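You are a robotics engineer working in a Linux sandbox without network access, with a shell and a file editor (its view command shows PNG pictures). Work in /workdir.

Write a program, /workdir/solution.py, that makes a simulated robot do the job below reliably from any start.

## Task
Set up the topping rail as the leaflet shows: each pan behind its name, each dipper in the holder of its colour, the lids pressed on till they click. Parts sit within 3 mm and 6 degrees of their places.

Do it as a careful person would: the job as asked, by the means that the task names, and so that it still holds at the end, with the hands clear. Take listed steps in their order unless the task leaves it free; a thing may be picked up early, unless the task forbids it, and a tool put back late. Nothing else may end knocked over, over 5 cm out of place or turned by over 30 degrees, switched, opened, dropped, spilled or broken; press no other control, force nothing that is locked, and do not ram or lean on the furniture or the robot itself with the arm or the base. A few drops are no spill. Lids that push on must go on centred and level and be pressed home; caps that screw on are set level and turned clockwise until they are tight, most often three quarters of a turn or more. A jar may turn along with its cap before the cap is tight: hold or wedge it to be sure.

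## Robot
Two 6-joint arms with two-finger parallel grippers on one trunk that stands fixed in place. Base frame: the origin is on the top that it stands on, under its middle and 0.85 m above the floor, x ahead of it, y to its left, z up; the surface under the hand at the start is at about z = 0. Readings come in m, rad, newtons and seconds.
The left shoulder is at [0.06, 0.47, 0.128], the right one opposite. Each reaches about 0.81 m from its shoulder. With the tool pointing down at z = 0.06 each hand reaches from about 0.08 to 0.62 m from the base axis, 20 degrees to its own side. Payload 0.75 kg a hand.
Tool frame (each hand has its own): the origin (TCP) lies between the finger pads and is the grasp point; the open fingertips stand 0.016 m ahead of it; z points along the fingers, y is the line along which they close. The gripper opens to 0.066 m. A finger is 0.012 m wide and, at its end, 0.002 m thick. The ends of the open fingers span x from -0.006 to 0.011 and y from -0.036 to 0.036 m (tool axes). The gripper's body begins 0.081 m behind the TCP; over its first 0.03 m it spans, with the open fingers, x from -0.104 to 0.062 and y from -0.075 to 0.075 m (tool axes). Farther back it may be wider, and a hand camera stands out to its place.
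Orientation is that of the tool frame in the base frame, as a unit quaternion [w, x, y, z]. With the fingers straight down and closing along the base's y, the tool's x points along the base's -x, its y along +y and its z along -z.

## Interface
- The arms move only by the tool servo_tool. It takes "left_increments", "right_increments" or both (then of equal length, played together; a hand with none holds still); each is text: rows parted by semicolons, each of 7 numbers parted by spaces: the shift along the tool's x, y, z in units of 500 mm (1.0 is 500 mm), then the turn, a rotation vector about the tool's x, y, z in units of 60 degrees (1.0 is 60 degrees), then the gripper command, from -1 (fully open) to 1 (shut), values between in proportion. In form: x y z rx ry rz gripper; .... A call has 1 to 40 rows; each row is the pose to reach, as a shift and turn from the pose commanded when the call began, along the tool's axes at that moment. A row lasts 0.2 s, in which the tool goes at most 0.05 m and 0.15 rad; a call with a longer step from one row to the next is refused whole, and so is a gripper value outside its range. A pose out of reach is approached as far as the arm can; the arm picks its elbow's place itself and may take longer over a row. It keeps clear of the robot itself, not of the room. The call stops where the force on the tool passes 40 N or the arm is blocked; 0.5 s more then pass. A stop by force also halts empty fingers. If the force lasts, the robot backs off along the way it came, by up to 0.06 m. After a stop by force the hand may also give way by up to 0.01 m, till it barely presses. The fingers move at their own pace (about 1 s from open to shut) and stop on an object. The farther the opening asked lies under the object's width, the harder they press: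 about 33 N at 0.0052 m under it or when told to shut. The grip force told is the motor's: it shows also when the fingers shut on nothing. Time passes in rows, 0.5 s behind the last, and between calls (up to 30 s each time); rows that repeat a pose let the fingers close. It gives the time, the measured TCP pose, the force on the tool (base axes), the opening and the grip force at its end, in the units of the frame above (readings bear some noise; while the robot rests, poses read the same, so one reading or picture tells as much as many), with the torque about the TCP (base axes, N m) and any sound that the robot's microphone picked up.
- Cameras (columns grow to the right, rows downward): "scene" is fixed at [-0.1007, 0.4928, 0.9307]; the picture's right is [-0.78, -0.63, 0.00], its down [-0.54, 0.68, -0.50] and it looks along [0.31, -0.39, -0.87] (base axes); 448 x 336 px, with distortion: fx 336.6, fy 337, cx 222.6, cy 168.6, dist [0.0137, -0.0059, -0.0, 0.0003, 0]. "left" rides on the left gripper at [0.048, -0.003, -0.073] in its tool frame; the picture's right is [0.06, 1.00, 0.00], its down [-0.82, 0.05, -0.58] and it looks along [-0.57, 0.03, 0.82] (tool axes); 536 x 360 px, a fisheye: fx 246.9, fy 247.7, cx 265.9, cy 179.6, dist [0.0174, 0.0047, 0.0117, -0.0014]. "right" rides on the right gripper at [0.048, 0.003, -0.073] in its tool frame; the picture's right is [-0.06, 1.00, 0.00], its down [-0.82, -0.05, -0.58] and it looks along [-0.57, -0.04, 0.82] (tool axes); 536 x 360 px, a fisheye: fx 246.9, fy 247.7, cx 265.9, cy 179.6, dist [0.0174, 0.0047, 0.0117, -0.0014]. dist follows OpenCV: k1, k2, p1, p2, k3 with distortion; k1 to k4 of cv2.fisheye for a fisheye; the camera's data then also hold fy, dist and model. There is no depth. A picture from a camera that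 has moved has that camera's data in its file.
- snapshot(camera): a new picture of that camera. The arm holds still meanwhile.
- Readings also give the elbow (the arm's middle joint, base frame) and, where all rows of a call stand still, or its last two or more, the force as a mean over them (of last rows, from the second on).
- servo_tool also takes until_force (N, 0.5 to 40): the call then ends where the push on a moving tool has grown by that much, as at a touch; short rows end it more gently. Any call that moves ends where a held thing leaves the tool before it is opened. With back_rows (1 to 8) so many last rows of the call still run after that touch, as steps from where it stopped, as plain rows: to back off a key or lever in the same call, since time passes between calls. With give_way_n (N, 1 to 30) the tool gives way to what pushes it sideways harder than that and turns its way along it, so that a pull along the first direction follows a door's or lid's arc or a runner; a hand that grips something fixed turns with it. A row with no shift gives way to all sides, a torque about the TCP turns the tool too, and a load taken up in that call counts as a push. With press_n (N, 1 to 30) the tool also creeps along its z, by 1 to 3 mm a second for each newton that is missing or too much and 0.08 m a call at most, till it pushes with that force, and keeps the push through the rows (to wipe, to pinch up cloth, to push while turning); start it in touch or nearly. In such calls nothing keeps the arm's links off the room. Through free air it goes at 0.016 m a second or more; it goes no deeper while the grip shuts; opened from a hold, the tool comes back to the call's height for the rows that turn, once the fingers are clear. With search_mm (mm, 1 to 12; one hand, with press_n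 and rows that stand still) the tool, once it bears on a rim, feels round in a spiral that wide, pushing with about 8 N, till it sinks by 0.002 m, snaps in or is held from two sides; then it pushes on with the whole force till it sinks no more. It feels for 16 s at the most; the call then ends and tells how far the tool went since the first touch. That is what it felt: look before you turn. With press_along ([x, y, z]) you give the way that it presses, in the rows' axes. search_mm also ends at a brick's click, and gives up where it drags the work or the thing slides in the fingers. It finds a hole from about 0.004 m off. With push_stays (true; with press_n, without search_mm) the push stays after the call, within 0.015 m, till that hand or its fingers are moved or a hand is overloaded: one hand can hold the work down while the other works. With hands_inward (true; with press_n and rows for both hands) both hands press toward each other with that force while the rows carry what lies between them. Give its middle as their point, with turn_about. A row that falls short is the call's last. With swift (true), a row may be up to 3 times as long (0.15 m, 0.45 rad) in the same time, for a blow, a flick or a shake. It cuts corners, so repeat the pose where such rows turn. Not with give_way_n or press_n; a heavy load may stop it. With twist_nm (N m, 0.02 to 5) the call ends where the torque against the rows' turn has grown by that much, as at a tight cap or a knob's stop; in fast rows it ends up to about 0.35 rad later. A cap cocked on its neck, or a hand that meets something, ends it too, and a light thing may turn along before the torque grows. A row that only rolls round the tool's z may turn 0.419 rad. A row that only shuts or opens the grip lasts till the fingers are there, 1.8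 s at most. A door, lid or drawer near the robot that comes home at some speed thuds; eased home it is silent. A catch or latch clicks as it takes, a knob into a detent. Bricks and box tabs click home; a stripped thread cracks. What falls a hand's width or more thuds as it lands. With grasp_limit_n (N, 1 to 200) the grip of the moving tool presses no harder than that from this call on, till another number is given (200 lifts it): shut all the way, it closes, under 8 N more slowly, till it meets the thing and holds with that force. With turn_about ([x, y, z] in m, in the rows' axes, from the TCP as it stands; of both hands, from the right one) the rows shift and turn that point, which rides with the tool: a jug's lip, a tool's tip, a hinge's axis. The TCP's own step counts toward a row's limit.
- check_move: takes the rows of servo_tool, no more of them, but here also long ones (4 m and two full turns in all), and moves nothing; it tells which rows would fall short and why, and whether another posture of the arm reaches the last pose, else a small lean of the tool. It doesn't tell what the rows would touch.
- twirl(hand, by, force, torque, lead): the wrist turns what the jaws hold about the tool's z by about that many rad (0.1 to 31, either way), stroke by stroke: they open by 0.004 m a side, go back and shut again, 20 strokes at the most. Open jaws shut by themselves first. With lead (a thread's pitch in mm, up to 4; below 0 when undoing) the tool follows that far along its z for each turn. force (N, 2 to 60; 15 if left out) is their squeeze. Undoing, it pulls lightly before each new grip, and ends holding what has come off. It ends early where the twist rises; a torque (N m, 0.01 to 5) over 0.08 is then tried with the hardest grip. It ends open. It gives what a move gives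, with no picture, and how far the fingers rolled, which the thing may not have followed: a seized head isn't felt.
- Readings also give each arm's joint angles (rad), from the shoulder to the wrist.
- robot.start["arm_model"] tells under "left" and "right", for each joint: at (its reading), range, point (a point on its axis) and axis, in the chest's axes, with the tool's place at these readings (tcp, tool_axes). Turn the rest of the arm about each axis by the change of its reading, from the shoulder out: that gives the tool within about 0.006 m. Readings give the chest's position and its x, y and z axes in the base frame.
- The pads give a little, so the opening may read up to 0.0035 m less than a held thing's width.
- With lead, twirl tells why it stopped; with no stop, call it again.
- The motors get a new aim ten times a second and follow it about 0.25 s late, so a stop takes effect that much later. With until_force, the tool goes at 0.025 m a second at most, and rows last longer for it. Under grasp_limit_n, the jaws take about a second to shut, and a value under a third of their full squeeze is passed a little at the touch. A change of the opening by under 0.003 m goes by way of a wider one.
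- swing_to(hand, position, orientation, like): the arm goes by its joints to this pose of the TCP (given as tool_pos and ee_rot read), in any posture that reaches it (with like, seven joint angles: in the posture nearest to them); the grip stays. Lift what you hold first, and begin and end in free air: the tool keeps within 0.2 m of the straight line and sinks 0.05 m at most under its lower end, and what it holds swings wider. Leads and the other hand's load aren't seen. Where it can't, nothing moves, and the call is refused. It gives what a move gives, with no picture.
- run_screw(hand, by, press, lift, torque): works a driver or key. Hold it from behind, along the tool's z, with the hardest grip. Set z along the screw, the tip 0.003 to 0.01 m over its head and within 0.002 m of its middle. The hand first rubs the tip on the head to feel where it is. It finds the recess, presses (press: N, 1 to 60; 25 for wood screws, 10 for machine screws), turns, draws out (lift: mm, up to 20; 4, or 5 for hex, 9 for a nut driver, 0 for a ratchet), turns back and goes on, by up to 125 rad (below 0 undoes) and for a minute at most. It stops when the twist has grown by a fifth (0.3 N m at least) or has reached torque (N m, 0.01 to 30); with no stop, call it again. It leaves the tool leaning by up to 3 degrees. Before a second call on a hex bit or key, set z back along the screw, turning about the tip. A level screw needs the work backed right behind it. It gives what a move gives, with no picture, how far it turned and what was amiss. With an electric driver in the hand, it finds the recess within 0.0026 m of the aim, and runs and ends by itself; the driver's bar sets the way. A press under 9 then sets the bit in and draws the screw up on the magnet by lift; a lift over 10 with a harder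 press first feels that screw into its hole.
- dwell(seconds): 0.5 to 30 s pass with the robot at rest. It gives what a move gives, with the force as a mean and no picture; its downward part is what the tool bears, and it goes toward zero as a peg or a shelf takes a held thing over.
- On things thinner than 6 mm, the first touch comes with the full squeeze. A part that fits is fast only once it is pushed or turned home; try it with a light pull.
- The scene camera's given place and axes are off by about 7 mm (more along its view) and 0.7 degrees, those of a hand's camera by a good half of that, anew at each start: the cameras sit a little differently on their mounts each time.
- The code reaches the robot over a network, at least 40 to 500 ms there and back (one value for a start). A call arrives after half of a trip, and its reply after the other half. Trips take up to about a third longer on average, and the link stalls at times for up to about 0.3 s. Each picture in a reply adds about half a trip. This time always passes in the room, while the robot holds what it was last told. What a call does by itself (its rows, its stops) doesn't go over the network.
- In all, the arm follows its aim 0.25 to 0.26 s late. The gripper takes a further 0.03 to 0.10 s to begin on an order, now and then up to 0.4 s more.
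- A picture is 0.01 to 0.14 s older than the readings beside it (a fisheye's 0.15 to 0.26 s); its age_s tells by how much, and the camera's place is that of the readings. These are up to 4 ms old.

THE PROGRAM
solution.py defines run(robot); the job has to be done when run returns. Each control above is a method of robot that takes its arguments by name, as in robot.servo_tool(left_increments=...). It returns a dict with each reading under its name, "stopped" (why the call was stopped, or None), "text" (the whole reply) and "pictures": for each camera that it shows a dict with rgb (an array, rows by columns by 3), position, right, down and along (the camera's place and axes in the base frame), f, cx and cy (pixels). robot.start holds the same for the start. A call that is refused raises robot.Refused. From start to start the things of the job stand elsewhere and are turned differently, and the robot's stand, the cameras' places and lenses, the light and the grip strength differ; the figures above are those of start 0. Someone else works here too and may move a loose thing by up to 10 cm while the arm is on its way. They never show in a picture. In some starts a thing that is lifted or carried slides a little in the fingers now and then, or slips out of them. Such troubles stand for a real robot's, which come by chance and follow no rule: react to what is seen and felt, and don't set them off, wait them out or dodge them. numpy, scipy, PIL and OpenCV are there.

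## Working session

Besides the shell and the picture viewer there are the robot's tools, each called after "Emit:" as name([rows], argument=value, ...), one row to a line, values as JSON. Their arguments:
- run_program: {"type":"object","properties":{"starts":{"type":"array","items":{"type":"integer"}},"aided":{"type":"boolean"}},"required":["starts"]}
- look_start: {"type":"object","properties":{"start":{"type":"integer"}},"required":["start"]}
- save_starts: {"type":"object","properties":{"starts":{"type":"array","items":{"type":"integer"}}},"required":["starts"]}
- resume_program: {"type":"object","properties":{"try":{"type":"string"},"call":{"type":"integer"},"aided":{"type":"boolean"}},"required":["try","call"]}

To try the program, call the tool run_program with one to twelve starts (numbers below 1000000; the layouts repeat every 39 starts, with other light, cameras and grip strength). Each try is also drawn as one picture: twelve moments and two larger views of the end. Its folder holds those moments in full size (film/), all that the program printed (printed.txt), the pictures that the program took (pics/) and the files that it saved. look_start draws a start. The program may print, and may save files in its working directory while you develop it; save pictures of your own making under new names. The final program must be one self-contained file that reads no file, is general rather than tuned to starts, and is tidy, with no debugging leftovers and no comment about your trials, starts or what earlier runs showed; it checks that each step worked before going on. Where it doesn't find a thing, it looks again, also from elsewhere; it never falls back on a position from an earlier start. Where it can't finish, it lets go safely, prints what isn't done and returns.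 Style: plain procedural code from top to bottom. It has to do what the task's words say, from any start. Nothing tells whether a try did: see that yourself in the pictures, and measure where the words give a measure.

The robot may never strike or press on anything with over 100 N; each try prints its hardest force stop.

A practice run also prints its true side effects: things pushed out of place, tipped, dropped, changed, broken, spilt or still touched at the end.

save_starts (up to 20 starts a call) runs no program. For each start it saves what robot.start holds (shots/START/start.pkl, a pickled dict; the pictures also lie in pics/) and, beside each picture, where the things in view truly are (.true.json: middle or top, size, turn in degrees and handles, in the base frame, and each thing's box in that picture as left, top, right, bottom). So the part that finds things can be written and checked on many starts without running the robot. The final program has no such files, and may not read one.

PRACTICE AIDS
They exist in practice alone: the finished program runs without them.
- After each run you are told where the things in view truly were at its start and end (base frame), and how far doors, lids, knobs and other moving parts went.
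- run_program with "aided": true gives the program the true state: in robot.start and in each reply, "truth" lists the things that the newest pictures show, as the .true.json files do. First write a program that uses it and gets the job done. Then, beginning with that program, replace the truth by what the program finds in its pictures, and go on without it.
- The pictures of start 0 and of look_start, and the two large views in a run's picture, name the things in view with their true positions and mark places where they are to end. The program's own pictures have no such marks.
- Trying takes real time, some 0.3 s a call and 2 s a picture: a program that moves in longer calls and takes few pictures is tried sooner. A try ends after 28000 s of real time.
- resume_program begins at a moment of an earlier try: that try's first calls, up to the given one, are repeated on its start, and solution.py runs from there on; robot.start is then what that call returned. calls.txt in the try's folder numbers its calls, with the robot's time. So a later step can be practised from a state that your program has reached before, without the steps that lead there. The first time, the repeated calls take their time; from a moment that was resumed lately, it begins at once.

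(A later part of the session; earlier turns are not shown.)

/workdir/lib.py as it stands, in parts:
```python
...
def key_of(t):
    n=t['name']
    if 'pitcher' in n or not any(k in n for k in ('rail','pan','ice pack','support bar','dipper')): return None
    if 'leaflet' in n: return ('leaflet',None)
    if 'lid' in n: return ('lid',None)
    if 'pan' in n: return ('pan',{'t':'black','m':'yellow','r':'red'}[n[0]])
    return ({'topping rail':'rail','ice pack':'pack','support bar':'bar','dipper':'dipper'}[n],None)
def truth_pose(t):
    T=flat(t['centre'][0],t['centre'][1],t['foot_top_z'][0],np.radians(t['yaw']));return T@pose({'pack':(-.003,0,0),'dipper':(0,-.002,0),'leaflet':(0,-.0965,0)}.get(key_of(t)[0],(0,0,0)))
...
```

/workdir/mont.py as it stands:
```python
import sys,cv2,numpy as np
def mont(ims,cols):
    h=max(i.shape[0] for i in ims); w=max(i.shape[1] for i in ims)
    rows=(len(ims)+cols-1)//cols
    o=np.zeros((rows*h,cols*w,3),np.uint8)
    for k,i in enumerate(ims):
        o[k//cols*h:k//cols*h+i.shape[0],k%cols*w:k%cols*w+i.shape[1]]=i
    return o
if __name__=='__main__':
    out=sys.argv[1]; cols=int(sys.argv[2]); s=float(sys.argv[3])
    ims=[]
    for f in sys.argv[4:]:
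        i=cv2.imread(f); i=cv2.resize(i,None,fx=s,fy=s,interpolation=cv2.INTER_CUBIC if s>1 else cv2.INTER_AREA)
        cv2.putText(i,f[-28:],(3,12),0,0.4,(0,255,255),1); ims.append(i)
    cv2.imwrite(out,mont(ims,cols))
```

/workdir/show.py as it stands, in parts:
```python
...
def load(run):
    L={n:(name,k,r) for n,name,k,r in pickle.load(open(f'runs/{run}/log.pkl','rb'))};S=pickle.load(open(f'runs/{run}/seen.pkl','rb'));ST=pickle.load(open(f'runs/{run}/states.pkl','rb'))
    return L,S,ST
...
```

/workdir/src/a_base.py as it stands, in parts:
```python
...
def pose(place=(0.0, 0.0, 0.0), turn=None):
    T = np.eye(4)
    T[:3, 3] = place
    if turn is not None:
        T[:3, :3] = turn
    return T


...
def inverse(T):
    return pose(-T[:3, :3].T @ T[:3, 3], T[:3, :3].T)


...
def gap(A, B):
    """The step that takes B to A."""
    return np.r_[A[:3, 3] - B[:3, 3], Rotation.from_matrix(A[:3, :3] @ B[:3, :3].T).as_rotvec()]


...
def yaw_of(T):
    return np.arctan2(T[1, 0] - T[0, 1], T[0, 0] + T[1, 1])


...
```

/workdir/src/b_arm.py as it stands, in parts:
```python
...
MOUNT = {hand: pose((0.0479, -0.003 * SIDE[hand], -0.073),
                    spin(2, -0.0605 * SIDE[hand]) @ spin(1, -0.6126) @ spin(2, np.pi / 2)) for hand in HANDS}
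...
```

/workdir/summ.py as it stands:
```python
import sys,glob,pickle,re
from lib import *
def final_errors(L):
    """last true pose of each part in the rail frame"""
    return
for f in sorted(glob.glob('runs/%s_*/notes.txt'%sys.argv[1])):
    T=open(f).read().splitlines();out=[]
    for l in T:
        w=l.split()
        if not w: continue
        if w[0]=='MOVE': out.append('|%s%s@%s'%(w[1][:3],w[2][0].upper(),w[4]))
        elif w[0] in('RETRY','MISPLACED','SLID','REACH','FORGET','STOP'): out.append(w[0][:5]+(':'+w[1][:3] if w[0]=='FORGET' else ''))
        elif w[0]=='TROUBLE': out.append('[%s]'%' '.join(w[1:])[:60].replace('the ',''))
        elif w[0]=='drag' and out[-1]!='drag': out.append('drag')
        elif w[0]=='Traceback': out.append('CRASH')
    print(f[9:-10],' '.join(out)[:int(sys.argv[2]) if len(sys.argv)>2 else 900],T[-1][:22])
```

```bash
cd /workdir && export OMP_NUM_THREADS=1 OPENBLAS_NUM_THREADS=1; ls -la --time-style=full-iso runs/017_*/notes.txt runs/016*/notes.txt runs/015_*/notes.txt solution.py | awk '{print $6,$7,$9}'; python3 summ.py 017 1100; tail -n1 runs/017*/notes.txt | grep calls; cat lib.py; tail -n 2 runs/017_start58/calls.txt | cut -c1-200
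```

```text
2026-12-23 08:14:28.119900779 runs/015_start40/notes.txt
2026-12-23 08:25:38.390615379 runs/015_start41/notes.txt
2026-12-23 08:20:54.657055193 runs/015_start46/notes.txt
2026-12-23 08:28:47.641739313 runs/015_start58/notes.txt
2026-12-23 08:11:50.606940663 runs/015_start67/notes.txt
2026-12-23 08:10:29.704584659 runs/015_start74/notes.txt
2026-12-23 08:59:05.330785582 runs/016_start58/notes.txt
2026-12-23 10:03:00.360541872 runs/017_start40/notes.txt
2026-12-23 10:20:54.586259557 runs/017_start41/notes.txt
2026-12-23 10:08:52.098353121 runs/017_start42/notes.txt
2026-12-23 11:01:06.176979418 runs/017_start46/notes.txt
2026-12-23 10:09:59.697699235 runs/017_start58/notes.txt
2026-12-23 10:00:27.162456428 runs/017_start60/notes.txt
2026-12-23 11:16:09.106782000 runs/017_start67/notes.txt
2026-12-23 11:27:36.599878718 runs/017_start74/notes.txt
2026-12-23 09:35:44.084998587 solution.py
start40 REACH |pacL@87 REACH REACH |pacL@122 SLID RETRY |barR@169 |barR@206 RETRY RETRY RETRY RETRY RETRY [282 bar can't be set in with this grip] SLID STOP [291 right arm was stopped: stopped in row 9 (right hand)] [302 no hand can bring bar to its place] [303 no hand can bring bar to its place] [304 no hand can bring bar to its place] [305 no hand can bring bar to its place] [306 no hand can bring bar to its place] [307 no hand can bring bar to its place] [308 no hand can bring bar to its place] [309 no hand can bring bar to its place] [310 no hand can bring bar to its place] [311 no hand can bring bar to its place] [312 no hand can bring bar to its place] [313 no hand can bring bar to its place] [314 no hand can bring bar to its place] calls 317 cpu 156.1145
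start41 |pacL@141 |pacL@174 RETRY REACH |barR@215 FORGE:lid [218 something was moved] |barR@229 REACH REACH REACH REACH REACH REACH REACH REACH REACH REACH |barR@283 |barL@306 REACH REACH REACH REACH |panL@345 REACH REACH REACH REACH REACH REACH REACH REACH |panL@387 [418 left hand doesn't get to its goal] REACH |panL@431 [447 left hand doesn't get to its goal] |panL@458 [478 left hand doesn't get to its goal] |panL@490 [507 left hand doesn't get to its goal] |panL@521 [537 left hand doesn't get to its goal] |panL@549 [564 pan can't be set in with this grip] |panL@576 FORGE:rai [601 rail isn't where it was] [621 no hand can bring pan to its place] [622 no hand can bring pan to its place] [623 no hand can bring pan to its place] [624 no hand can bring pan to its place] [625 no hand can bring pan to its place] [626 no hand can bring pan to its place] [627 no hand can bring pan to its place] [628 no hand can bring pan to its place] calls 631 cpu 298.7286
start42 |pacR@88 |pacL@121 FORGE:pac [128 pack isn't where it was] |pacR@140 MISPL drag |barR@202 |barR@235 [244 fingers didn't get to bar] |barR@247 [255 fingers didn't get to bar] |barR@258 [266 fingers didn't get to bar] |barR@269 [279 fingers didn't get to bar] |barR@282 [292 fingers didn't get to bar] |barR@295 [307 fingers didn't get to bar] |barR@310 [320 fingers didn't get to bar] |barR@323 [333 fingers didn't get to bar] |barR@336 [346 fingers didn't get to bar] |barR@349 [359 fingers didn't get to bar] |barR@362 [380 right hand doesn't get to its goal] |barR@394 [404 fingers didn't get to bar] |barR@407 [425 right hand doesn't get to its goal] |barR@439 STOP [458 right arm was stopped: stopped in row 8 (right hand)] |barR@461 RETRY SLID SLID [510 right hand doesn't get to its goal] calls 522 cpu 152.4878
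start46 |pacL@84 RETRY |pacL@125 |pacR@147 |barR@180 FORGE:bar [184 bar isn't where it was] REACH REACH REACH REACH REACH REACH REACH REACH REACH REACH REACH REACH REACH REACH REACH REACH REACH REACH REACH REACH REACH REACH REACH REACH REACH [219 no free way for bar] REACH REACH REACH REACH REACH REACH REACH REACH REACH REACH REACH REACH REACH REACH REACH REACH REACH REACH REACH REACH REACH REACH REACH REACH REACH [245 no free way for bar] REACH REACH REACH REACH REACH REACH REACH REACH REACH REACH REACH REACH REACH REACH REACH REACH REACH REACH REACH REACH REACH REACH REACH REACH REACH [271 no free way for bar] REACH REACH REACH REACH REACH REACH REACH REACH REACH REACH REACH REACH REACH REACH REACH REACH REACH REACH REACH REACH REACH REACH REACH REACH REACH [297 no free way for bar] REACH REACH REACH REACH REACH REACH REACH REACH REACH REACH REACH REACH REACH REACH REACH REACH REACH REACH REACH REACH REACH REACH REACH REACH REACH [323 no free way for bar] REACH REACH REACH REACH REACH REACH REACH REACH REACH REACH REACH REACH REACH REACH REACH REACH REACH REACH REACH REACH REACH REACH REAC calls 584 cpu 1764.923
start58 |pacL@84 REACH |pacL@121 MISPL drag REACH REACH |barR@183 REACH REACH |barR@229 STOP [248 right arm was stopped: stopped in row 5 (right hand)] [250 no free way for right hand] REACH REACH REACH |barR@264 RETRY SLID |panL@312 REACH |panL@357 REACH REACH REACH |panL@397 SLID [416 left hand doesn't get to its goal] |panL@427 SLID SLID MISPL MISPL MISPL [487 no hand can bring pan to its place] [488 no hand can bring pan to its place] [489 no hand can bring pan to its place] [490 no hand can bring pan to its place] [491 no hand can bring pan to its place] [492 no hand can bring pan to its place] [493 no hand can bring pan to its place] [494 no hand can bring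 pan to its place] [495 no hand can bring pan to its place] [496 no hand can bring pan to its place] [497 no hand can bring pan to its place] [498 no hand can bring pan to its place] calls 501 cpu 180.2903
start60 |pacL@97 MISPL drag MISPL drag MISPL REACH REACH REACH REACH REACH REACH REACH |pacR@198 [224 pack can't be set in with this grip] SLID [235 no hand can bring pack to its place] [237 no hand can bring pack to its place] [239 no hand can bring pack to its place] [241 no hand can bring pack to its place] [243 no hand can bring pack to its place] [245 no hand can bring pack to its place] [247 no hand can bring pack to its place] [249 no hand can bring pack to its place] [251 no hand can bring pack to its place] [253 no hand can bring pack to its place] [255 no hand can bring pack to its place] [257 no hand can bring pack to its place] calls 260 cpu 217.4745
start67 REACH REACH REACH REACH REACH REACH REACH REACH |pacR@122 |pacL@157 |pacR@179 |barR@213 RETRY REACH REACH REACH REACH REACH REACH REACH REACH REACH REACH REACH REACH REACH REACH REACH REACH REACH REACH REACH REACH REACH REACH REACH REACH REACH [286 no free way for bar] REACH REACH REACH REACH REACH REACH REACH REACH REACH REACH REACH REACH REACH REACH REACH REACH REACH REACH REACH REACH REACH REACH REACH REACH REACH [312 no free way for bar] REACH REACH REACH REACH REACH REACH REACH REACH REACH REACH REACH REACH REACH REACH REACH REACH REACH REACH REACH REACH REACH REACH REACH REACH REACH [338 no free way for bar] REACH REACH REACH REACH REACH REACH REACH REACH REACH REACH REACH REACH REACH REACH REACH REACH REACH REACH REACH REACH REACH REACH REACH REACH REACH [364 no free way for bar] REACH REACH REACH REACH REACH REACH REACH REACH REACH REACH REACH REACH REACH REACH REACH REACH REACH REACH REACH REACH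 REACH REACH REACH REACH REACH [390 no free way for bar] REACH REACH REACH REACH REACH REACH REACH REACH REACH REACH REACH REACH REACH REACH REACH REACH REACH REACH REACH REACH REACH  calls 653 cpu 2238.084
start74 REACH |pacL@86 |pacR@118 MISPL drag REACH REACH |barR@193 [234 right hand doesn't get to its goal] |barR@246 FORGE:bar [249 bar isn't where it was] |barR@262 [283 bar can't be set in with this grip] REACH REACH REACH REACH |barR@301 [320 bar can't be set in with this grip] REACH REACH REACH REACH REACH REACH REACH REACH REACH REACH REACH REACH REACH REACH REACH REACH REACH REACH REACH REACH REACH REACH REACH REACH REACH [357 no free way for bar] REACH REACH REACH REACH REACH REACH REACH REACH REACH REACH REACH REACH REACH REACH REACH REACH REACH REACH REACH REACH REACH REACH REACH REACH REACH [383 no free way for bar] REACH REACH REACH REACH REACH REACH REACH REACH REACH REACH REACH REACH REACH REACH REACH REACH REACH REACH REACH REACH REACH REACH REACH REACH REACH [409 no free way for bar] REACH REACH REACH REACH REACH REACH REACH REACH REACH REACH REACH REACH REACH REACH REACH REACH REACH REACH REACH REACH REACH REACH REACH REACH REACH [435 no free way for bar] REACH REACH REACH REACH REACH REACH REACH REACH REACH REACH REACH REACH REACH REACH REACH REACH REACH REACH REACH REACH RE calls 645 cpu 2689.668
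calls 317 cpu 156.114516042
calls 631 cpu 298.728644922
calls 522 cpu 152.48784998
calls 584 cpu 1764.9236116289999
calls 501 cpu 180.29036039300001
calls 260 cpu 217.47455738399998
calls 653 cpu 2238.084401652
calls 645 cpu 2689.668952777
import pickle,glob,time,sys
import kin,data,ba
from mont import mont
for f in sorted(glob.glob('src/*.py')): exec(compile(open(f).read(),f,'exec'))
np.set_printoptions(precision=2,suppress=True,linewidth=200)
def key_of(t):
    n=t['name']
    if 'pitcher' in n or not any(k in n for k in ('rail','pan','ice pack','support bar','dipper')): return None
    if 'leaflet' in n: return ('leaflet',None)
    if 'lid' in n: return ('lid',None)
    if 'pan' in n: return ('pan',{'t':'black','m':'yellow','r':'red'}[n[0]])
    return ({'topping rail':'rail','ice pack':'pack','support bar':'bar','dipper':'dipper'}[n],None)
def truth_pose(t):
    T=flat(t['centre'][0],t['centre'][1],t['foot_top_z'][0],np.radians(t['yaw']));return T@pose({'pack':(-.003,0,0),'dipper':(0,-.002,0),'leaflet':(0,-.0965,0)}.get(key_of(t)[0],(0,0,0)))
def truths(V):
    O=[]
    for v in V:
        for t in v['truth'] or []:
            if key_of(t) and all(np.linalg.norm(truth_pose(t)[:3,3]-o[1][:3,3])>.005 for o in O): O.append((key_of(t),truth_pose(t)))
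    return O
def draw(view,items,scale=2,others=()):
    im=cv2.resize(np.uint8((view['rgb'][...,::-1]/255.)**.7*255),None,fx=scale,fy=scale,interpolation=cv2.INTER_CUBIC)
    for (shape,T),c in zip(items,[(0,255,0),(0,0,255),(255,255,0),(255,0,255)]*9):
        for a in visible_edges(view,shape,T,list(others))[1]: cv2.circle(im,tuple(np.int32(np.round((a+.5)*scale-.5))),1,c,-1)
    return im
def note(*a):
    if VERB: print(*a)
VERB=True
500 1074.2 s servo_tool
501 1075.8 s servo_tool
```

```bash
cd /workdir && for s in 40 41 46 58 60 67 74; do echo == $s; grep -A1 -h "^REACH" runs/017_start$s/notes.txt | grep -v "^--" | cut -c1-330 | grep -i "short" | awk '!seen[substr($0,1,90)]++' | head -4; done
```

```text
== 40
REACH left hand would fall short: row 10, 11, 12, 13, 14, 15, 16, 17 (row 10: joint 6 at its end (1 is at the shoulder); short by 0.003 m and 0.82 rad; another posture of the arm reaches the last pose)
REACH left hand would fall short: row 19, 20, 21, 22, 23 (row 19: joint 6 at its end (1 is at the shoulder); short by 0.006 m and 2.077 rad; another posture of the arm reaches the last pose)
REACH right hand would fall short: row 8, 9, 10, 11, 12, 13, 14, 15, 16, 17, 18, 19, 20 (row 8: joint 6 at its end (1 is at the shoulder); short by 0.014 m and 0.908 rad; another posture of the arm reaches the last pose)
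== 41
REACH right hand would fall short: row 10, 11, 12, 13, 14, 15, 16 (row 10: joint 6 at its end (1 is at the shoulder); short by 0.006 m and 0.716 rad; another posture of the arm reaches the last pose)
REACH right hand would fall short: row 7, 8, 9, 10, 11, 12, 13, 14, 15, 16, 17, 18, 19, 20, 21, 22, 23, 24, 25 (row 7: joint 6 at its end (1 is at the shoulder); short by 0.02 m and 2.548 rad; another posture of the arm reaches the last pose)
REACH left hand would fall short: row 8, 9, 10, 11, 12, 13, 14, 15, 16, 17, 18, 19, 20, 21, 22, 23, 24, 25 (row 8: joint 6 at its end (1 is at the shoulder); short by 0.005 m and 1.047 rad; another posture of the arm reaches the last pose)
REACH left hand would fall short: row 18, 19, 20, 21, 22, 23 (row 18: joint 6 at its end (1 is at the shoulder); short by 0.014 m and 1.71 rad; another posture of the arm reaches the last pose)
== 46
REACH right hand would fall short: row 6, 7, 8, 9, 10, 11, 12, 13, 14, 15, 16, 17, 18, 19, 20, 21, 22, 23, 24, 25, 26 (row 6: joint 6 at its end (1 is at the shoulder); short by 0.04 m and 3.159 rad; another posture of the arm reaches the last pose)
REACH right hand would fall short: row 10 (row 10: joint 6 at its end (1 is at the shoulder); short by 0.054 m and 3.84 rad; another posture of the arm reaches the last pose)
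REACH right hand would fall short: row 10, 16, 17, 18, 19, 20, 21, 22, 23, 24, 25 (row 10: joint 6 at its end (1 is at the shoulder); short by 0.054 m and 3.787 rad; another posture of the arm reaches the last pose)
REACH right hand would fall short: row 10, 17, 18, 19, 20, 21, 22, 23, 24, 25, 26 (row 10: joint 6 at its end (1 is at the shoulder); short by 0.053 m and 3.77 rad; another posture of the arm reaches the last pose)
== 58
REACH left hand would fall short: row 15, 16, 17, 18, 19, 20, 21, 22, 23 (row 15: joint 6 at its end (1 is at the shoulder); short by 0.012 m and 2.234 rad; another posture of the arm reaches the last pose)
REACH right hand would fall short: row 18, 19, 20, 21, 22, 23 (row 18: joint 6 at its end (1 is at the shoulder); short by 0.01 m and 1.92 rad; another posture of the arm reaches the last pose)
REACH right hand would fall short: row 10, 11, 12, 13, 14, 15, 16, 17, 18, 19, 20, 21, 22, 23, 24, 25 (row 10: joint 6 at its end (1 is at the shoulder); short by 0.011 m and 2.129 rad; another posture of the arm reaches the last pose)
REACH right hand would fall short: row 20, 21, 22, 23, 24 (row 20: joint 6 at its end (1 is at the shoulder); short by 0.016 m and 1.658 rad; another posture of the arm reaches the last pose)
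== 60
REACH left hand would fall short: row 10, 11, 12, 13, 14, 15, 16, 17, 18, 19 (row 10: joint 6 at its end (1 is at the shoulder); short by 0.012 m and 2.566 rad; another posture of the arm reaches the last pose)
REACH left hand would fall short: row 21, 22, 23 (row 21: joint 6 at its end (1 is at the shoulder); short by 0.007 m and 2.426 rad; another posture of the arm reaches the last pose)
REACH left hand would fall short: row 26, 27, 28 (row 26: joint 6 at its end (1 is at the shoulder); short by 0.007 m and 2.461 rad; another posture of the arm reaches the last pose)
REACH right hand would fall short: row 8, 9, 10, 11, 12, 13, 14, 15, 16, 17, 18 (row 8: joint 6 at its end (1 is at the shoulder); short by 0.013 m and 0.785 rad; another posture of the arm reaches the last pose)
== 67
REACH left hand would fall short: row 19, 20, 21, 22, 23 (row 19: joint 6 at its end (1 is at the shoulder); short by 0.008 m and 1.553 rad; another posture of the arm reaches the last pose)
REACH left hand would fall short: row 18, 19, 20, 21, 22 (row 18: joint 6 at its end (1 is at the shoulder); short by 0.009 m and 1.501 rad; another posture of the arm reaches the last pose)
REACH left hand would fall short: row 10, 11, 12, 13, 14, 15, 16, 17 (row 10: joint 6 at its end (1 is at the shoulder); short by 0.003 m and 0.942 rad; another posture of the arm reaches the last pose)
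REACH left hand would fall short: row 8, 9, 10, 11, 12, 13, 14, 15, 16, 17, 18 (row 8: joint 6 at its end (1 is at the shoulder); short by 0.003 m and 1.763 rad; another posture of the arm reaches the last pose)
== 74
REACH left hand would fall short: row 10, 11, 12, 13, 14, 15, 16, 17, 18, 19, 20, 21, 22, 23, 24, 25, 26 (row 10: joint 6 at its end (1 is at the shoulder); short by 0.006 m and 1.117 rad; another posture of the arm reaches the last pose)
REACH right hand would fall short: row 10, 11, 12, 13, 14, 15, 16, 17, 18, 19 (row 10: joint 6 at its end (1 is at the shoulder); short by 0.022 m and 3.107 rad; another posture of the arm reaches the last pose)
REACH right hand would fall short: row 21, 22, 23, 24 (row 21: joint 6 at its end (1 is at the shoulder); short by 0.031 m and 2.461 rad; another posture of the arm reaches the last pose)
REACH right hand would fall short: row 10, 11, 12, 13, 14, 15, 16, 17, 18, 19, 20, 21, 22, 23, 24 (row 10: joint 6 at its end (1 is at the shoulder); short by 0.003 m and 0.384 rad; another posture of the arm reaches the last pose)
```

```bash
cd /workdir && cat > t.py <<'E'
import pickle,collections,re,glob
C=collections.Counter()
for f in glob.glob('runs/017_*/log.pkl'):
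    L=pickle.load(open(f,'rb'))
    for n,name,k,r in L:
        if name=='check_move':
            t=r['text']
            for m in re.findall(r'\(([^)]*)\)',t): C[re.sub(r'[-\d.]+','#',m)]+=1
            if 'short' in t: ex=t
for k,v in C.most_common(20): print(v,k)
print(ex)
E
python3 t.py
```

```text
921 row #: joint # at its end (# is at the shoulder
188 row #: the arm would meet the robot's body; short by # m and # rad; another posture of the arm reaches the last pose
right hand would fall short: row 6, 7, 8, 9, 10, 11, 12, 13, 14, 15, 16, 17, 18, 19, 20, 21, 22, 23, 24, 25, 26, 27 (row 6: joint 6 at its end (1 is at the shoulder); short by 0.04 m and 3.159 rad; another posture of the arm reaches the last pose)
```

```bash
cd /workdir && awk '/^MOVE bar right call 206/,/TROUBLE 302/' runs/017_start40/notes.txt | grep -v "^  settle" | cut -c1-170 | head -90
```

```text
MOVE bar right call 206 [ 288.5 -338.     6.8] to [-45.   27.3  71. ] tool [  0.  -21.5  20. ] [ 0.  0. -1.]
locate bar 210 0.83 [ 0.3  0.2 -0.1  0.   3.1 -9. ] [ 288.8 -337.8    6.7]
locate bar 213 0.78 [  0.    0.6  -0.4   4.    1.  -14.3] [ 288.5 -337.5    6.5]
  down [-0.3 -0.2  0.3 -1.5 -4.8  1.5]
locate bar 215 0.77 [ 0.  -0.6 -0.   0.2  1.1  9.6] [ 288.6 -338.1    6.4]
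shut 0.013 31.1
hold bar 218 0.81 [-0.2  0.1 -0.1  0.6 -2.1 -9.7]
  went 220 [-0.9 -2.5  1.6  5.8  6.2 -0.3]
hold bar 221 0.75 [0.  0.1 0.2 0.1 0.7 1.3]
rail 221 0.86 [-0.6  0.4  0.3 -0.1  1.6  1.8]
line up 0 [ -1.6  -2.7 -15.2   7.9   7.9   2.8]
hold bar 227 0.75 [ 0.  -0.  -0.  -0.  -0.1  1.2]
rail 227 0.88 [ 0.2  0.1  0.6  0.3  1.5 -0.6]
line up 1 [ 0.  -0.5  0.2  1.8  1.2 -1.4]
  down [-0.5 -0.1 -4.3 -8.9  1.4 -1.5] [0.3, 0.8, 4.5]
RETRY bar 229
  went 231 [-3.1 -1.2 -6.7 -9.6 11.6  2. ]
hold bar 232 0.77 [-0.1 -0.1  0.1  0.6 -0.2  4.2]
rail 232 0.87 [-0.2 -0.2  0.3 -0.2  1.2  0.6]
line up 0 [ -3.5  -1.4 -23.7 -10.8  11.2   6.7]
hold bar 237 0.77 [ 0.   0.   0.   0.   0.2 -0.1]
rail 237 0.88 [ 0.2  0.2  0.4  0.1  1.2 -0.2]
line up 1 [-0.3 -0.3 -1.1 -1.1  4.3 -2.3]
  down [ -0.7  -0.2  -4.1 -10.5   2.9  -4.4] [0.8, 1.1, 2.6]
RETRY bar 239
  went 241 [ -2.2  -1.1  -7.2 -11.7   7.9  -0.8]
hold bar 242 0.74 [-0.1 -0.1 -0.   0.3 -1.3  2.2]
rail 242 0.85 [ 0.1 -0.1  0.6 -0.5  0.9  0.1]
line up 0 [ -2.4  -1.2 -24.5 -13.8   7.6   1.9]
hold bar 249 0.78 [0.  0.  0.  0.  0.4 0.1]
rail 249 0.88 [-0.1 -0.1  0.6 -0.1  1.6 -0.7]
line up 1 [-0.2 -0.2 -0.5 -2.3  1.8 -0.8]
  down [-1.1  0.6 -4.4 -7.6  2.3  0.1] [1.1, 0.8, 4.7]
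RETRY bar 251
  went 253 [-2.5 -2.3 -1.3 -5.7  4.1  2.5]
hold bar 254 0.76 [-0.1 -0.  -0.4  0.3 -6.   0.4]
rail 254 0.87 [ 0.  -0.2  0.3 -0.4  1.1  0.8]
line up 0 [ -2.5  -2.  -18.8 -11.5   4.2   4. ]
hold bar 259 0.79 [ 0.1  0.   0.1  0.   0.8 -0.1]
rail 259 0.88 [ 0.1  0.3  0.5  0.6  1.5 -0.4]
line up 1 [ 0.1  0.4 -1.1  2.4  1.5 -0.2]
  down [-1.   0.2 -5.2 -6.4  2.9 -0.6] [-0.8, -0.3, 4.9]
RETRY bar 261
  went 263 [ -2.5  -1.6  -6.7 -14.8   5.9   5.3]
hold bar 264 0.74 [ 0.  -0.  -0.4  0.5 -7.5  0.7]
rail 264 0.87 [ 0.1 -0.2  0.4 -0.5  0.7 -0. ]
line up 0 [ -3.3  -0.7 -23.9 -21.7   6.7   5.5]
hold bar 270 0.75 [-0.1 -0.  -0.2  0.1 -2.1 -0. ]
rail 270 0.88 [-0.3  0.1  0.5  0.8  1.2  0.4]
line up 1 [-1.2  1.8  0.4 -2.4  0.  -0.2]
hold bar 272 0.80 [ 0.1 -0.  -0.1  0.1 -1.7  0.3]
rail 272 0.88 [ 0.2 -0.   0.5 -0.1  1.9  0.1]
line up 2 [-2.8  2.9  0.  -4.4  2.4  0.1]
hold bar 274 0.81 [-0.   0.  -0.1  0.  -1.5  0.3]
rail 274 0.85 [-0.3 -0.   0.7 -0.4  2.1  0.3]
line up 3 [-4.1  5.3  0.4 -2.9  2.2  1.2]
hold bar 276 0.79 [-0.   0.  -0.1  0.  -1.   0.2]
rail 276 0.83 [ 0.1 -0.1  0.5 -0.3  2.1  0.4]
line up 4 [-6.9  8.8 -0.  -1.6  2.  -1.2]
  down [ -0.9  -1.   -6.4 -16.1   9.2   0.3] [1.4, 0.5, 6.3]
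RETRY bar 279
  went 281 [-2.9 -1.4 -1.  -3.9  7.3  5. ]
hold bar 282 0.75 [ 1.4 -0.3  0.2  0.3 -0.7  7.4]
rail 282 0.87 [-0.  -0.1  0.3 -0.3  1.6  0.3]
TROUBLE 282 the bar can't be set in with this grip
  went 286 [-1.4 -2.2 -0.4 -9.5  5.9  6.8]
hold bar 287 0.72 [-0.  -0.3  0.5  2.5  5.2  0.6]
SLID bar 287 0.85 [  -2.2    0.1   -3.    -1.4 -133.9  -13. ]
STOP 291 right stopped in row 9 (right hand): the force on the tool passed its limit at 40 N (the readings are from after the stop); the commanded pose is now the measure
TROUBLE 291 the right arm was stopped: stopped in row 9 (right hand): the force on the tool passed its limit at 40 N (the readings are from after the stop); the commanded
  went 295 [  4.3   2.2   3.1  12.9   5.5 -20.3]
hold bar 296 0.71 [-0.2 -0.2  0.   1.9  1.8  2. ]
plan bar [inf]
relay inf None
TROUBLE 302 no hand can bring the bar to its place
```

```bash
cd /workdir && awk '/^RETRY bar 261/,/TROUBLE 291/' runs/017_start40/notes.txt | grep "settle\|line up\|went\|down" | cut -c1-150; cat > tr.py <<'E'
import sys,pickle
from lib import *
def truth_at(L,n):
    for m in range(n,-1,-1):
        if m in L and L[m][2].get('truth') : return m,L[m][2]['truth']
def loadL(run): return {n:(name,k,r) for n,name,k,r in pickle.load(open(f'runs/{run}/log.pkl','rb'))}
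def rel(L,n,kinds=None):
    m,T=truth_at(L,n);rail=None
    for j in range(n,-1,-1):
        for t in (L[j][2].get('truth') or []) if j in L else []:
            if t['name']=='topping rail' and rail is None: rail=truth_pose(t)
        if rail is not None: break
    out=[]
    for t in T:
        k=key_of(t)
        if k and k[0] not in('rail','leaflet') and (not kinds or k[0] in kinds):
            P=inverse(rail)@truth_pose(t)
            if abs(P[0,3])<.16 and abs(P[1,3])<.11: out.append('%s(%.1f %.1f z%.1f..%.1f y%.1f)'%(k[0],*P[:2,3]*1e3,t['foot_top_z'][0]*1e3,t['foot_top_z'][1]*1e3,np.degrees(yaw_of(P))))
    return m,' '.join(out)
if __name__=='__main__':
    L=loadL(sys.argv[1]);kinds=[a for a in sys.argv[2:] if not a.isdigit()]
    for n in [int(a) for a in sys.argv[2:] if a.isdigit()]: print(*rel(L,n,kinds))
E
python3 tr.py 017_start40 bar 221 227 229 232 237 239 249 251 259 261 270 276 279; python3 - <<'E'
import pickle
L={n:(name,k,r) for n,name,k,r in pickle.load(open('/workdir/runs/017_start40/log.pkl','rb'))}
print([t for t in L[229][2]['truth'] if 'bar' in t['name']])
E
```

```text
  went 263 [ -2.5  -1.6  -6.7 -14.8   5.9   5.3]
line up 0 [ -3.3  -0.7 -23.9 -21.7   6.7   5.5]
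  settle 265 [-2.  -2.2  1.8  5.1 -0.3  2. ] [ -0.4 -21.2  32.1   2.8 -15.6  -2.1]
  settle 266 [-1.5 -2.6 -1.6 -7.4  7.2 -1.2] [-1.2 -5.9 15.9  1.8 -0.1  0.1]
  settle 267 [-0.3 -0.8 -0.9 -1.8  7.1  2. ] [-2.2  1.3  0.6  4.9  3.2 -4.4]
  settle 268 [-1.  -0.3 -0.4 -3.4 -2.9 -0.7] [ 2.7 -3.   6.9 -4.2 -3.1  3.6]
  settle 269 [ 0.2  0.1  0.6 -2.  -1.5 -1. ] [ 0.6  1.5 -4.9 -2.2  3.8  1.7]
line up 1 [-1.2  1.8  0.4 -2.4  0.  -0.2]
  settle 271 [-0.5 -0.1  0.1 -1.3  0.9 -0.3] [ 0.4 -1.   1.5  0.3  0.3  0.7]
line up 2 [-2.8  2.9  0.  -4.4  2.4  0.1]
  settle 273 [ 0.4  0.1  0.5 -1.5  2.1  0.2] [-1.   2.2 -5.8  1.6  4.3 -1.3]
line up 3 [-4.1  5.3  0.4 -2.9  2.2  1.2]
  settle 275 [ 0.2 -0.1  0.4 -0.6  2.7 -1.4] [-1.6 -1.4  1.3  3.2 -1.4 -0.2]
line up 4 [-6.9  8.8 -0.  -1.6  2.  -1.2]
  settle 277 [-0.1 -0.3  0.3 -6.4  1.9 -0.5] [-0.4 -2.   2.6  0.6 -0.9  0. ]
  down [ -0.9  -1.   -6.4 -16.1   9.2   0.3] [1.4, 0.5, 6.3]
  went 281 [-2.9 -1.4 -1.  -3.9  7.3  5. ]
  went 286 [-1.4 -2.2 -0.4 -9.5  5.9  6.8]
  settle 288 [ -8.2  -5.7  -9.1 -32.8  31.1  40.8] [  2.7  14.6  19.4  -8.8   6.4 -33.6]
  settle 289 [ -8.6  -4.6  -9.2 -26.4  34.7  41.3] [  1.4  14.9  18.7   2.3   5.5 -42.6]
  settle 290 [ -6.8  -3.4  -8.2 -31.6  31.   50.8] [  5.7  18.7  11.2  -5.7   9.  -42.9]
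221 bar(-45.4 24.7 z105.0..120.0 y180.0) bar(45.6 28.4 z71.0..85.0 y-179.0)
227 bar(-44.5 26.7 z90.0..104.0 y180.0) bar(45.6 28.4 z71.0..85.0 y-179.0)
229 bar(-45.5 26.7 z76.0..90.0 y180.0) bar(45.6 28.4 z71.0..85.0 y-179.0)
232 bar(-47.4 25.6 z114.0..129.0 y180.0) bar(45.6 28.4 z71.0..85.0 y-179.0)
237 bar(-44.5 27.7 z92.0..106.0 y-179.0) bar(45.6 28.4 z71.0..85.0 y-179.0)
239 bar(-44.5 26.7 z75.0..90.0 y-179.0) bar(45.6 28.4 z71.0..85.0 y-179.0)
249 bar(-43.5 27.8 z91.0..105.0 y-179.0) bar(45.6 28.4 z71.0..85.0 y-179.0)
251 bar(-44.5 27.7 z76.0..91.0 y180.0) bar(45.6 28.4 z71.0..85.0 y-179.0)
259 bar(-44.5 27.7 z91.0..106.0 y-179.0) bar(45.6 28.4 z71.0..85.0 y-179.0)
261 bar(-45.5 26.7 z76.0..93.0 y-179.0) bar(45.6 28.4 z71.0..85.0 y-179.0)
270 bar(-42.5 26.8 z89.0..105.0 y-179.0) bar(45.6 28.4 z71.0..85.0 y-179.0)
276 bar(-33.9 17.2 z90.0..105.0 y-179.0) bar(45.6 28.4 z71.0..85.0 y-179.0)
279 bar(-27.4 7.6 z73.0..103.0 y-179.0) bar(45.6 28.4 z71.0..85.0 y-179.0)
[{'name': 'support bar', 'centre': [0.37, -0.006, 0.083], 'size': [0.014, 0.114, 0.014], 'yaw': -3.0, 'tilt': 0, 'foot_top_z': [0.076, 0.09]}, {'name': 'support bar', 'centre': [0.279, -0.003, 0.078], 'size': [0.014, 0.114, 0.014], 'yaw': -2.0, 'tilt': 0, 'foot_top_z': [0.071, 0.085]}]
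```

```bash
cd /workdir && cat > t.py <<'E'
from tr import *
L=loadL('017_start40');last=None
for n in range(258,290):
    name,k,r=L[n]
    if name=='servo_tool':
        w,x,y,z=r['right_ee_rot'];last=pose(r['right_tool_pos'],Rotation.from_quat([x,y,z,w]).as_matrix());print(n,name,r['time'],last[:3,3]*1e3,r['right_force'],len(k['right_increments'].split(';')))
    elif name=='snapshot':
        p=r['pictures']['right'];l,_,rr=np.linalg.svd(np.c_[p['right'],p['down'],p['along']]);T=pose(p['position'],l@rr)@inverse(MOUNT['right'])
        print(n,'   snap',T[:3,3]*1e3,gap(T,last)*1e3,p.get('age_s'),[k for k in r if k not in('pictures','truth')])
E
python3 t.py
```

```text
258 servo_tool 664.1 [366.  -27.5 112.5] [12.4, 18.3, 0.3] 10
259    snap [366.88 -26.2  111.68] [ 0.88  1.3  -0.82  1.25 -0.48 -1.07] 0.164 ['stopped', 'text', 'taken']
260 servo_tool 667.8 [367.2 -27.4  97.8] [-0.8, -0.3, 4.9] 8
261    snap [367.97 -26.28  96.81] [ 0.77  1.12 -0.99  0.19  0.7   0.87] 0.19 ['stopped', 'text', 'taken']
262 servo_tool 671.3 [366.7 -27.4 129.1] [6.6, 9.5, -3.0] 10
263 servo_tool 673.5 [368.  -26.  135.4] [8.9, 11.7, 2.3] 6
264    snap [368.97 -24.71 134.38] [ 0.97  1.29 -1.02 -1.43 -0.63  0.89] 0.178 ['stopped', 'text', 'taken']
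265 servo_tool 677.6 [366.8 -24.5 126.5] [15.9, 22.6, 2.7] 10
266 servo_tool 680.5 [366.3 -24.1 129.9] [14.9, 21.8, 3.1] 10
267 servo_tool 683.3 [365.1 -26.  112.2] [14.9, 20.8, 1.4] 9
268 servo_tool 686.2 [365.8 -26.5 111.8] [13.2, 21.0, 1.0] 10
269 servo_tool 689.2 [364.6 -26.9 110.7] [14.3, 20.6, 1.5] 10
270    snap [365.44 -25.83 109.83] [ 0.84  1.07 -0.87 -0.69 -0.98 -0.  ] 0.186 ['stopped', 'text', 'taken']
271 servo_tool 693.3 [363.8 -25.1 111.1] [14.7, 21.1, 1.1] 10
272    snap [364.73 -23.87 110.21] [ 0.93  1.23 -0.89  0.11 -1.05  0.25] 0.175 ['stopped', 'text', 'taken']
273 servo_tool 697.5 [360.7 -22.3 110.6] [13.6, 20.7, 0.7] 10
274    snap [361.28 -20.93 109.93] [ 0.58  1.37 -0.67 -0.6  -0.33  0.02] 0.196 ['stopped', 'text', 'taken']
275 servo_tool 701.6 [356.2 -16.8 110.8] [14.0, 21.5, 1.7] 10
276    snap [356.87 -15.6  110.1 ] [ 0.67  1.2  -0.7  -0.35  0.21  0.63] 0.185 ['stopped', 'text', 'taken']
277 servo_tool 705.9 [349.2  -7.8 110.6] [13.8, 22.6, 1.2] 10
278 servo_tool 708.4 [350.1  -7.2  98.3] [1.4, 0.5, 6.3] 8
279    snap [350.89  -5.89  96.9 ] [ 0.79  1.31 -1.4   1.31  0.21  2.01] 0.178 ['stopped', 'text', 'taken']
280 servo_tool 711.9 [349.5  -7.8 133.3] [-3.7, -3.8, -0.1] 10
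281 servo_tool 714.0 [352.1  -6.  129.1] [11.5, 17.6, 1.7] 6
282    snap [352.83  -4.51 128.09] [ 0.73  1.49 -1.01 -0.19  1.15  0.94] 0.186 ['stopped', 'text', 'taken']
283    snap [352.85  -4.5  128.3 ] [ 0.75  1.5  -0.8  -0.03  0.94  1.  ] 0.194 ['stopped', 'text', 'taken']
284 servo_tool 718.2 [352.   -5.7 137.8] [-11.0, -18.8, -5.5] 6
285 servo_tool 724.2 [ 308.  -334.7   93.1] [0.7, 1.1, 3.9] 20
286 servo_tool 725.8 [ 308.7 -334.9   82.3] [-0.5, -0.5, 4.2] 3
287    snap [ 308.09 -334.22   81.37] [-0.61  0.68 -0.93 -0.95  0.08  1.16] 0.176 ['stopped', 'text', 'taken']
288 servo_tool 729.7 [ 315.6 -332.8   47.7] [1.7, -1.1, 19.2] 10
289 servo_tool 732.6 [ 315.9 -333.9   47.7] [2.1, -1.8, 29.3] 10
```

```bash
cd /workdir && awk '/^MOVE bar right call 235/,/TROUBLE 266/' runs/017_start42/notes.txt | cut -c1-170 | head -40; echo; awk '/^MOVE bar right call 229/,/^MOVE bar right call 264/' runs/017_start58/notes.txt | cut -c1-170 | head -40; cat > t.py <<'E'
from tr import *
for run in ('017_start42','017_start58','017_start40'):
    L=loadL(run);prev={}
    for n in sorted(L):
        for t in L[n][2].get('truth') or []:
            if t['name']=='dipper':
                c=np.array(t['centre']);k=next((k for k in prev if np.linalg.norm(np.array(k)-c)<.02),None)
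                if k is None: prev[tuple(c)]=t;print(run,n,t)
                elif abs(prev[k]['yaw']-t['yaw'])>1.5 or np.linalg.norm(np.array(prev[k]['centre'])-c)>.002 or t['tilt']>1: print(run,n,t['centre'],t['yaw'],t['tilt']);prev[k]=t
E
python3 t.py | cut -c1-200 | head -40
```

```text
MOVE bar right call 235 [ 223.3 -415.     5.9] to [45.  27.3 71. ] tool [ 0.  -2.5 20. ] [ 0.  0. -1.]
locate bar 239 0.82 [ 0.7  0.1 -0.1 -0.1 -1.2 -3.1] [ 224.1 -414.9    5.8]
  settle 240 [-0.9 -0.9 -0.8  1.3 -4.4 -1.8] [-2.8 -6.1  7.3 -0.3 -5.8 -0.8]
  settle 241 [-0.8 -0.3 -0.5  3.7  1.5  2.4] [-4.6 -2.1  3.4  4.9 -1.1 -9.8]
locate bar 242 0.75 [ 1.  -0.  -0.4  0.1 -0.2 -2.1] [ 224.3 -415.     5.5]
  down [-5.6 -1.3 -5.2 -6.5 34.2  6.2]
locate bar 244 0.72 [ 0.3  0.2 -0.1 -0.2 -1.   4.4] [ 224.6 -414.9    5.3]
TROUBLE 244 the fingers didn't get to the bar
plan bar [0.9]
MOVE bar right call 247 [ 224.6 -414.9    5.3] to [45.  27.3 71. ] tool [ 0.   9.5 20. ] [ 0.  0. -1.]
locate bar 250 0.82 [-0.6 -0.  -0.  -0.1 -1.1 -1. ] [ 224.  -414.9    5.3]
  settle 251 [-1.6 -0.7 -0.2 -0.8 -1.9 -1.9] [ 1.2 -8.3  6.1 -1.7  0.8  4. ]
  settle 252 [-0.1 -0.   1.2  1.8  2.   2.4] [-3.  -2.8 -3.   2.9  7.  -7. ]
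locate bar 253 0.78 [-0.5 -0.2  0.1  0.1 -2.9 -3.7] [ 224.1 -415.1    5.5]
  down [-6.7 -1.4 -5.5 -8.3 29.6 22.2]
locate bar 255 0.78 [-0.2  0.4 -0.1 -0.3 -1.1  0.9] [ 223.9 -414.7    5.4]
TROUBLE 255 the fingers didn't get to the bar
plan bar [1.1]
MOVE bar right call 258 [ 223.9 -414.7    5.4] to [45.  27.3 71. ] tool [ 0.  18.2 20.4] [-0.   0.2 -1. ]
locate bar 261 0.84 [ 0.6 -0.1 -0.1  0.  -1.5 -2.8] [ 224.5 -414.9    5.3]
  settle 262 [-1.3 -0.2 -0.8 -0.4 -1.9 -6. ] [ 0.9 -4.3  6.5  0.6 -4.3  6.4]
  settle 263 [ 0.2 -0.1  0.6  5.1  3.8 -0.2] [-6.8  0.6 -2.6  5.   4.5 -9.6]
locate bar 264 0.78 [ 0.5 -0.   0.   0.2 -2.   0.9] [ 224.5 -414.8    5.4]
  down [-11.2  -5.1  -7.  -24.6  50.7   4.9]
locate bar 266 0.79 [-0.7  0.   0.1 -0.1 -1.9  3.1] [ 223.8 -414.8    5.5]
TROUBLE 266 the fingers didn't get to the bar

MOVE bar right call 229 [ 612.6 -215.6    1. ] to [ 260. -240.    6.] tool [ -4.4 -16.   22.3] [ 0.3  0.4 -0.9]
locate bar 232 0.81 [ 0.7 -2.4  0.  -1.  -0.1 -2.8] [ 613.3 -217.9    1. ]
  settle 233 [-0.7 -2.3 -0.2 -7.3 -2.5 -2.1] [-1.  -9.  15.7 -7.1 -7.5 -1.6]
  settle 234 [-0.1 -0.5 -1.9 -4.   1.7  2.5] [ 0.1  3.6 -1.7 -3.4  1.5 -1.4]
locate bar 235 0.77 [ 0.  -1.  -0.2 -2.9 -3.1 -2.4] [ 612.6 -216.6    0.8]
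  down [ 1.4 -1.2 -0.2 -4.  -2.   0.4]
locate bar 237 0.75 [-0.   0.1 -0.5  1.9  0.   2.9] [ 612.6 -216.5    0.3]
shut 0.0129 33.1
hold bar 240 0.73 [ -0.4  -3.7   0.8 274.6  12.    4.2]
  went 242 [-1.3 -4.  -3.  -9.9  8.9 -1.3]
hold bar 243 0.83 [ 0.2  0.2 -0.6 19.8  7.3  0.4]
  settle 244 [ -3.4  -5.1  -5.2 -26.5  15.9  -4. ] [ -0.5  10.5  10.4 -10.1   5.1  11.6]
  settle 245 [ -1.9  -2.1  -5.  -22.6   3.8  -6.9] [  4.9  10.1   6.1 -10.6  -4.3  18.9]
  settle 246 [ -1.7  -1.6  -5.4 -22.    9.7  -3. ] [ 4.4 15.6  1.2 -8.6  0.8 13.9]
  settle 247 [ -2.9  -2.4  -5.3 -13.8  12.3  -2.7] [ 0.8 10.6  9.5 -1.8 -3.1  4.3]
STOP 248 right stopped in row 5 (right hand): the force on the tool passed its limit at 40 N (the readings are from after the stop); the commanded pose is now the measure
TROUBLE 248 the right arm was stopped: stopped in row 5 (right hand): the force on the tool passed its limit at 40 N (the readings are from after the stop); the commanded
way right 4 0.3
TROUBLE 250 no free way for the right hand
  went 253 [ 0.6 -1.2 -1.6  3.9 -0.9 -4.5]
hold bar 254 0.82 [  0.1   0.2  -0.2 -10.6   3.   -1.4]
  settle 255 [-1.5 -0.6 -1.3  4.6 -0.5  5.5] [ 0.6 -2.3  8.9  2.  -7.9 -8.6]
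  settle 256 [ 0.1 -0.9 -0.7 -3.5  1.3 -3. ] [-1.8  1.5  1.1 -1.5 -0.   2.3]
plan bar [0.9]
REACH right hand would fall short: row 10, 11, 12, 13, 14, 15, 16 (row 10: joint 6 at its end (1 is at the shoulder); short by 0.019 m and 2.548 rad; another posture of t
plan bar [1.]
REACH right hand would fall short: row 19, 20, 21, 22, 23 (row 19: joint 6 at its end (1 is at the shoulder); short by 0.007 m and 1.798 rad; another posture of the arm r
plan bar [1.3]
REACH right hand would fall short: row 10, 11, 12, 13, 14, 15, 16 (row 10: joint 6 at its end (1 is at the shoulder); short by 0.019 m and 2.531 rad; another posture of t
plan bar [1.4]
MOVE bar right call 264 [ 260. -240.    6.] to [45.  27.3 71. ] tool [-0.  23.1 21.4] [ 0.   0.2 -1. ]
017_start42 0 {'name': 'dipper', 'centre': [0.237, -0.359, 0.064], 'size': [0.038, 0.042, 0.115], 'yaw': -89.0, 'tilt': 0, 'foot_top_z': [0.006, 0.121]}
017_start42 0 {'name': 'dipper', 'centre': [0.299, -0.358, 0.064], 'size': [0.038, 0.042, 0.115], 'yaw': -89.0, 'tilt': 0, 'foot_top_z': [0.006, 0.121]}
017_start42 0 {'name': 'dipper', 'centre': [0.175, -0.361, 0.064], 'size': [0.038, 0.042, 0.115], 'yaw': -89.0, 'tilt': 0, 'foot_top_z': [0.006, 0.121]}
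017_start42 254 [0.177, -0.36, 0.064] -89.0 3
017_start42 255 [0.177, -0.36, 0.064] -89.0 3
017_start42 256 [0.177, -0.36, 0.064] -89.0 3
017_start42 257 [0.175, -0.36, 0.064] -89.0 0
017_start42 265 [0.241, -0.358, 0.064] -89.0 4
017_start42 266 [0.241, -0.357, 0.064] -89.0 4
017_start42 267 [0.241, -0.357, 0.064] -89.0 4
017_start42 268 [0.237, -0.359, 0.064] -88.0 0
017_start42 278 [0.238, -0.358, 0.064] -89.0 2
017_start42 279 [0.238, -0.358, 0.064] -89.0 2
017_start42 280 [0.238, -0.358, 0.064] -89.0 2
017_start42 291 [0.239, -0.357, 0.064] -89.0 3
017_start42 292 [0.239, -0.357, 0.064] -89.0 3
017_start42 293 [0.239, -0.357, 0.064] -89.0 3
017_start42 294 [0.237, -0.358, 0.064] -89.0 0
017_start42 306 [0.238, -0.357, 0.064] -89.0 2
017_start42 307 [0.238, -0.357, 0.064] -89.0 2
017_start42 308 [0.238, -0.357, 0.064] -89.0 2
017_start42 319 [0.24, -0.356, 0.064] -89.0 3
017_start42 320 [0.24, -0.356, 0.064] -89.0 3
017_start42 321 [0.24, -0.356, 0.064] -89.0 3
017_start42 322 [0.237, -0.357, 0.064] -89.0 0
017_start42 332 [0.239, -0.357, 0.064] -89.0 2
017_start42 333 [0.239, -0.357, 0.064] -89.0 2
017_start42 334 [0.239, -0.357, 0.064] -89.0 2
017_start42 335 [0.237, -0.357, 0.064] -89.0 0
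017_start42 345 [0.24, -0.356, 0.064] -89.0 3
017_start42 346 [0.24, -0.356, 0.064] -89.0 3
017_start42 347 [0.24, -0.356, 0.064] -89.0 3
017_start42 348 [0.237, -0.357, 0.064] -89.0 0
017_start42 358 [0.239, -0.356, 0.064] -89.0 1
017_start42 361 [0.237, -0.356, 0.064] -89.0 0
017_start42 371 [0.239, -0.356, 0.064] -88.0 2
017_start42 372 [0.239, -0.356, 0.064] -88.0 2
017_start42 373 [0.24, -0.359, 0.064] -77.0 1
017_start42 390 [0.241, -0.359, 0.064] -77.0 2
017_start42 391 [0.241, -0.359, 0.064] -77.0 2
```

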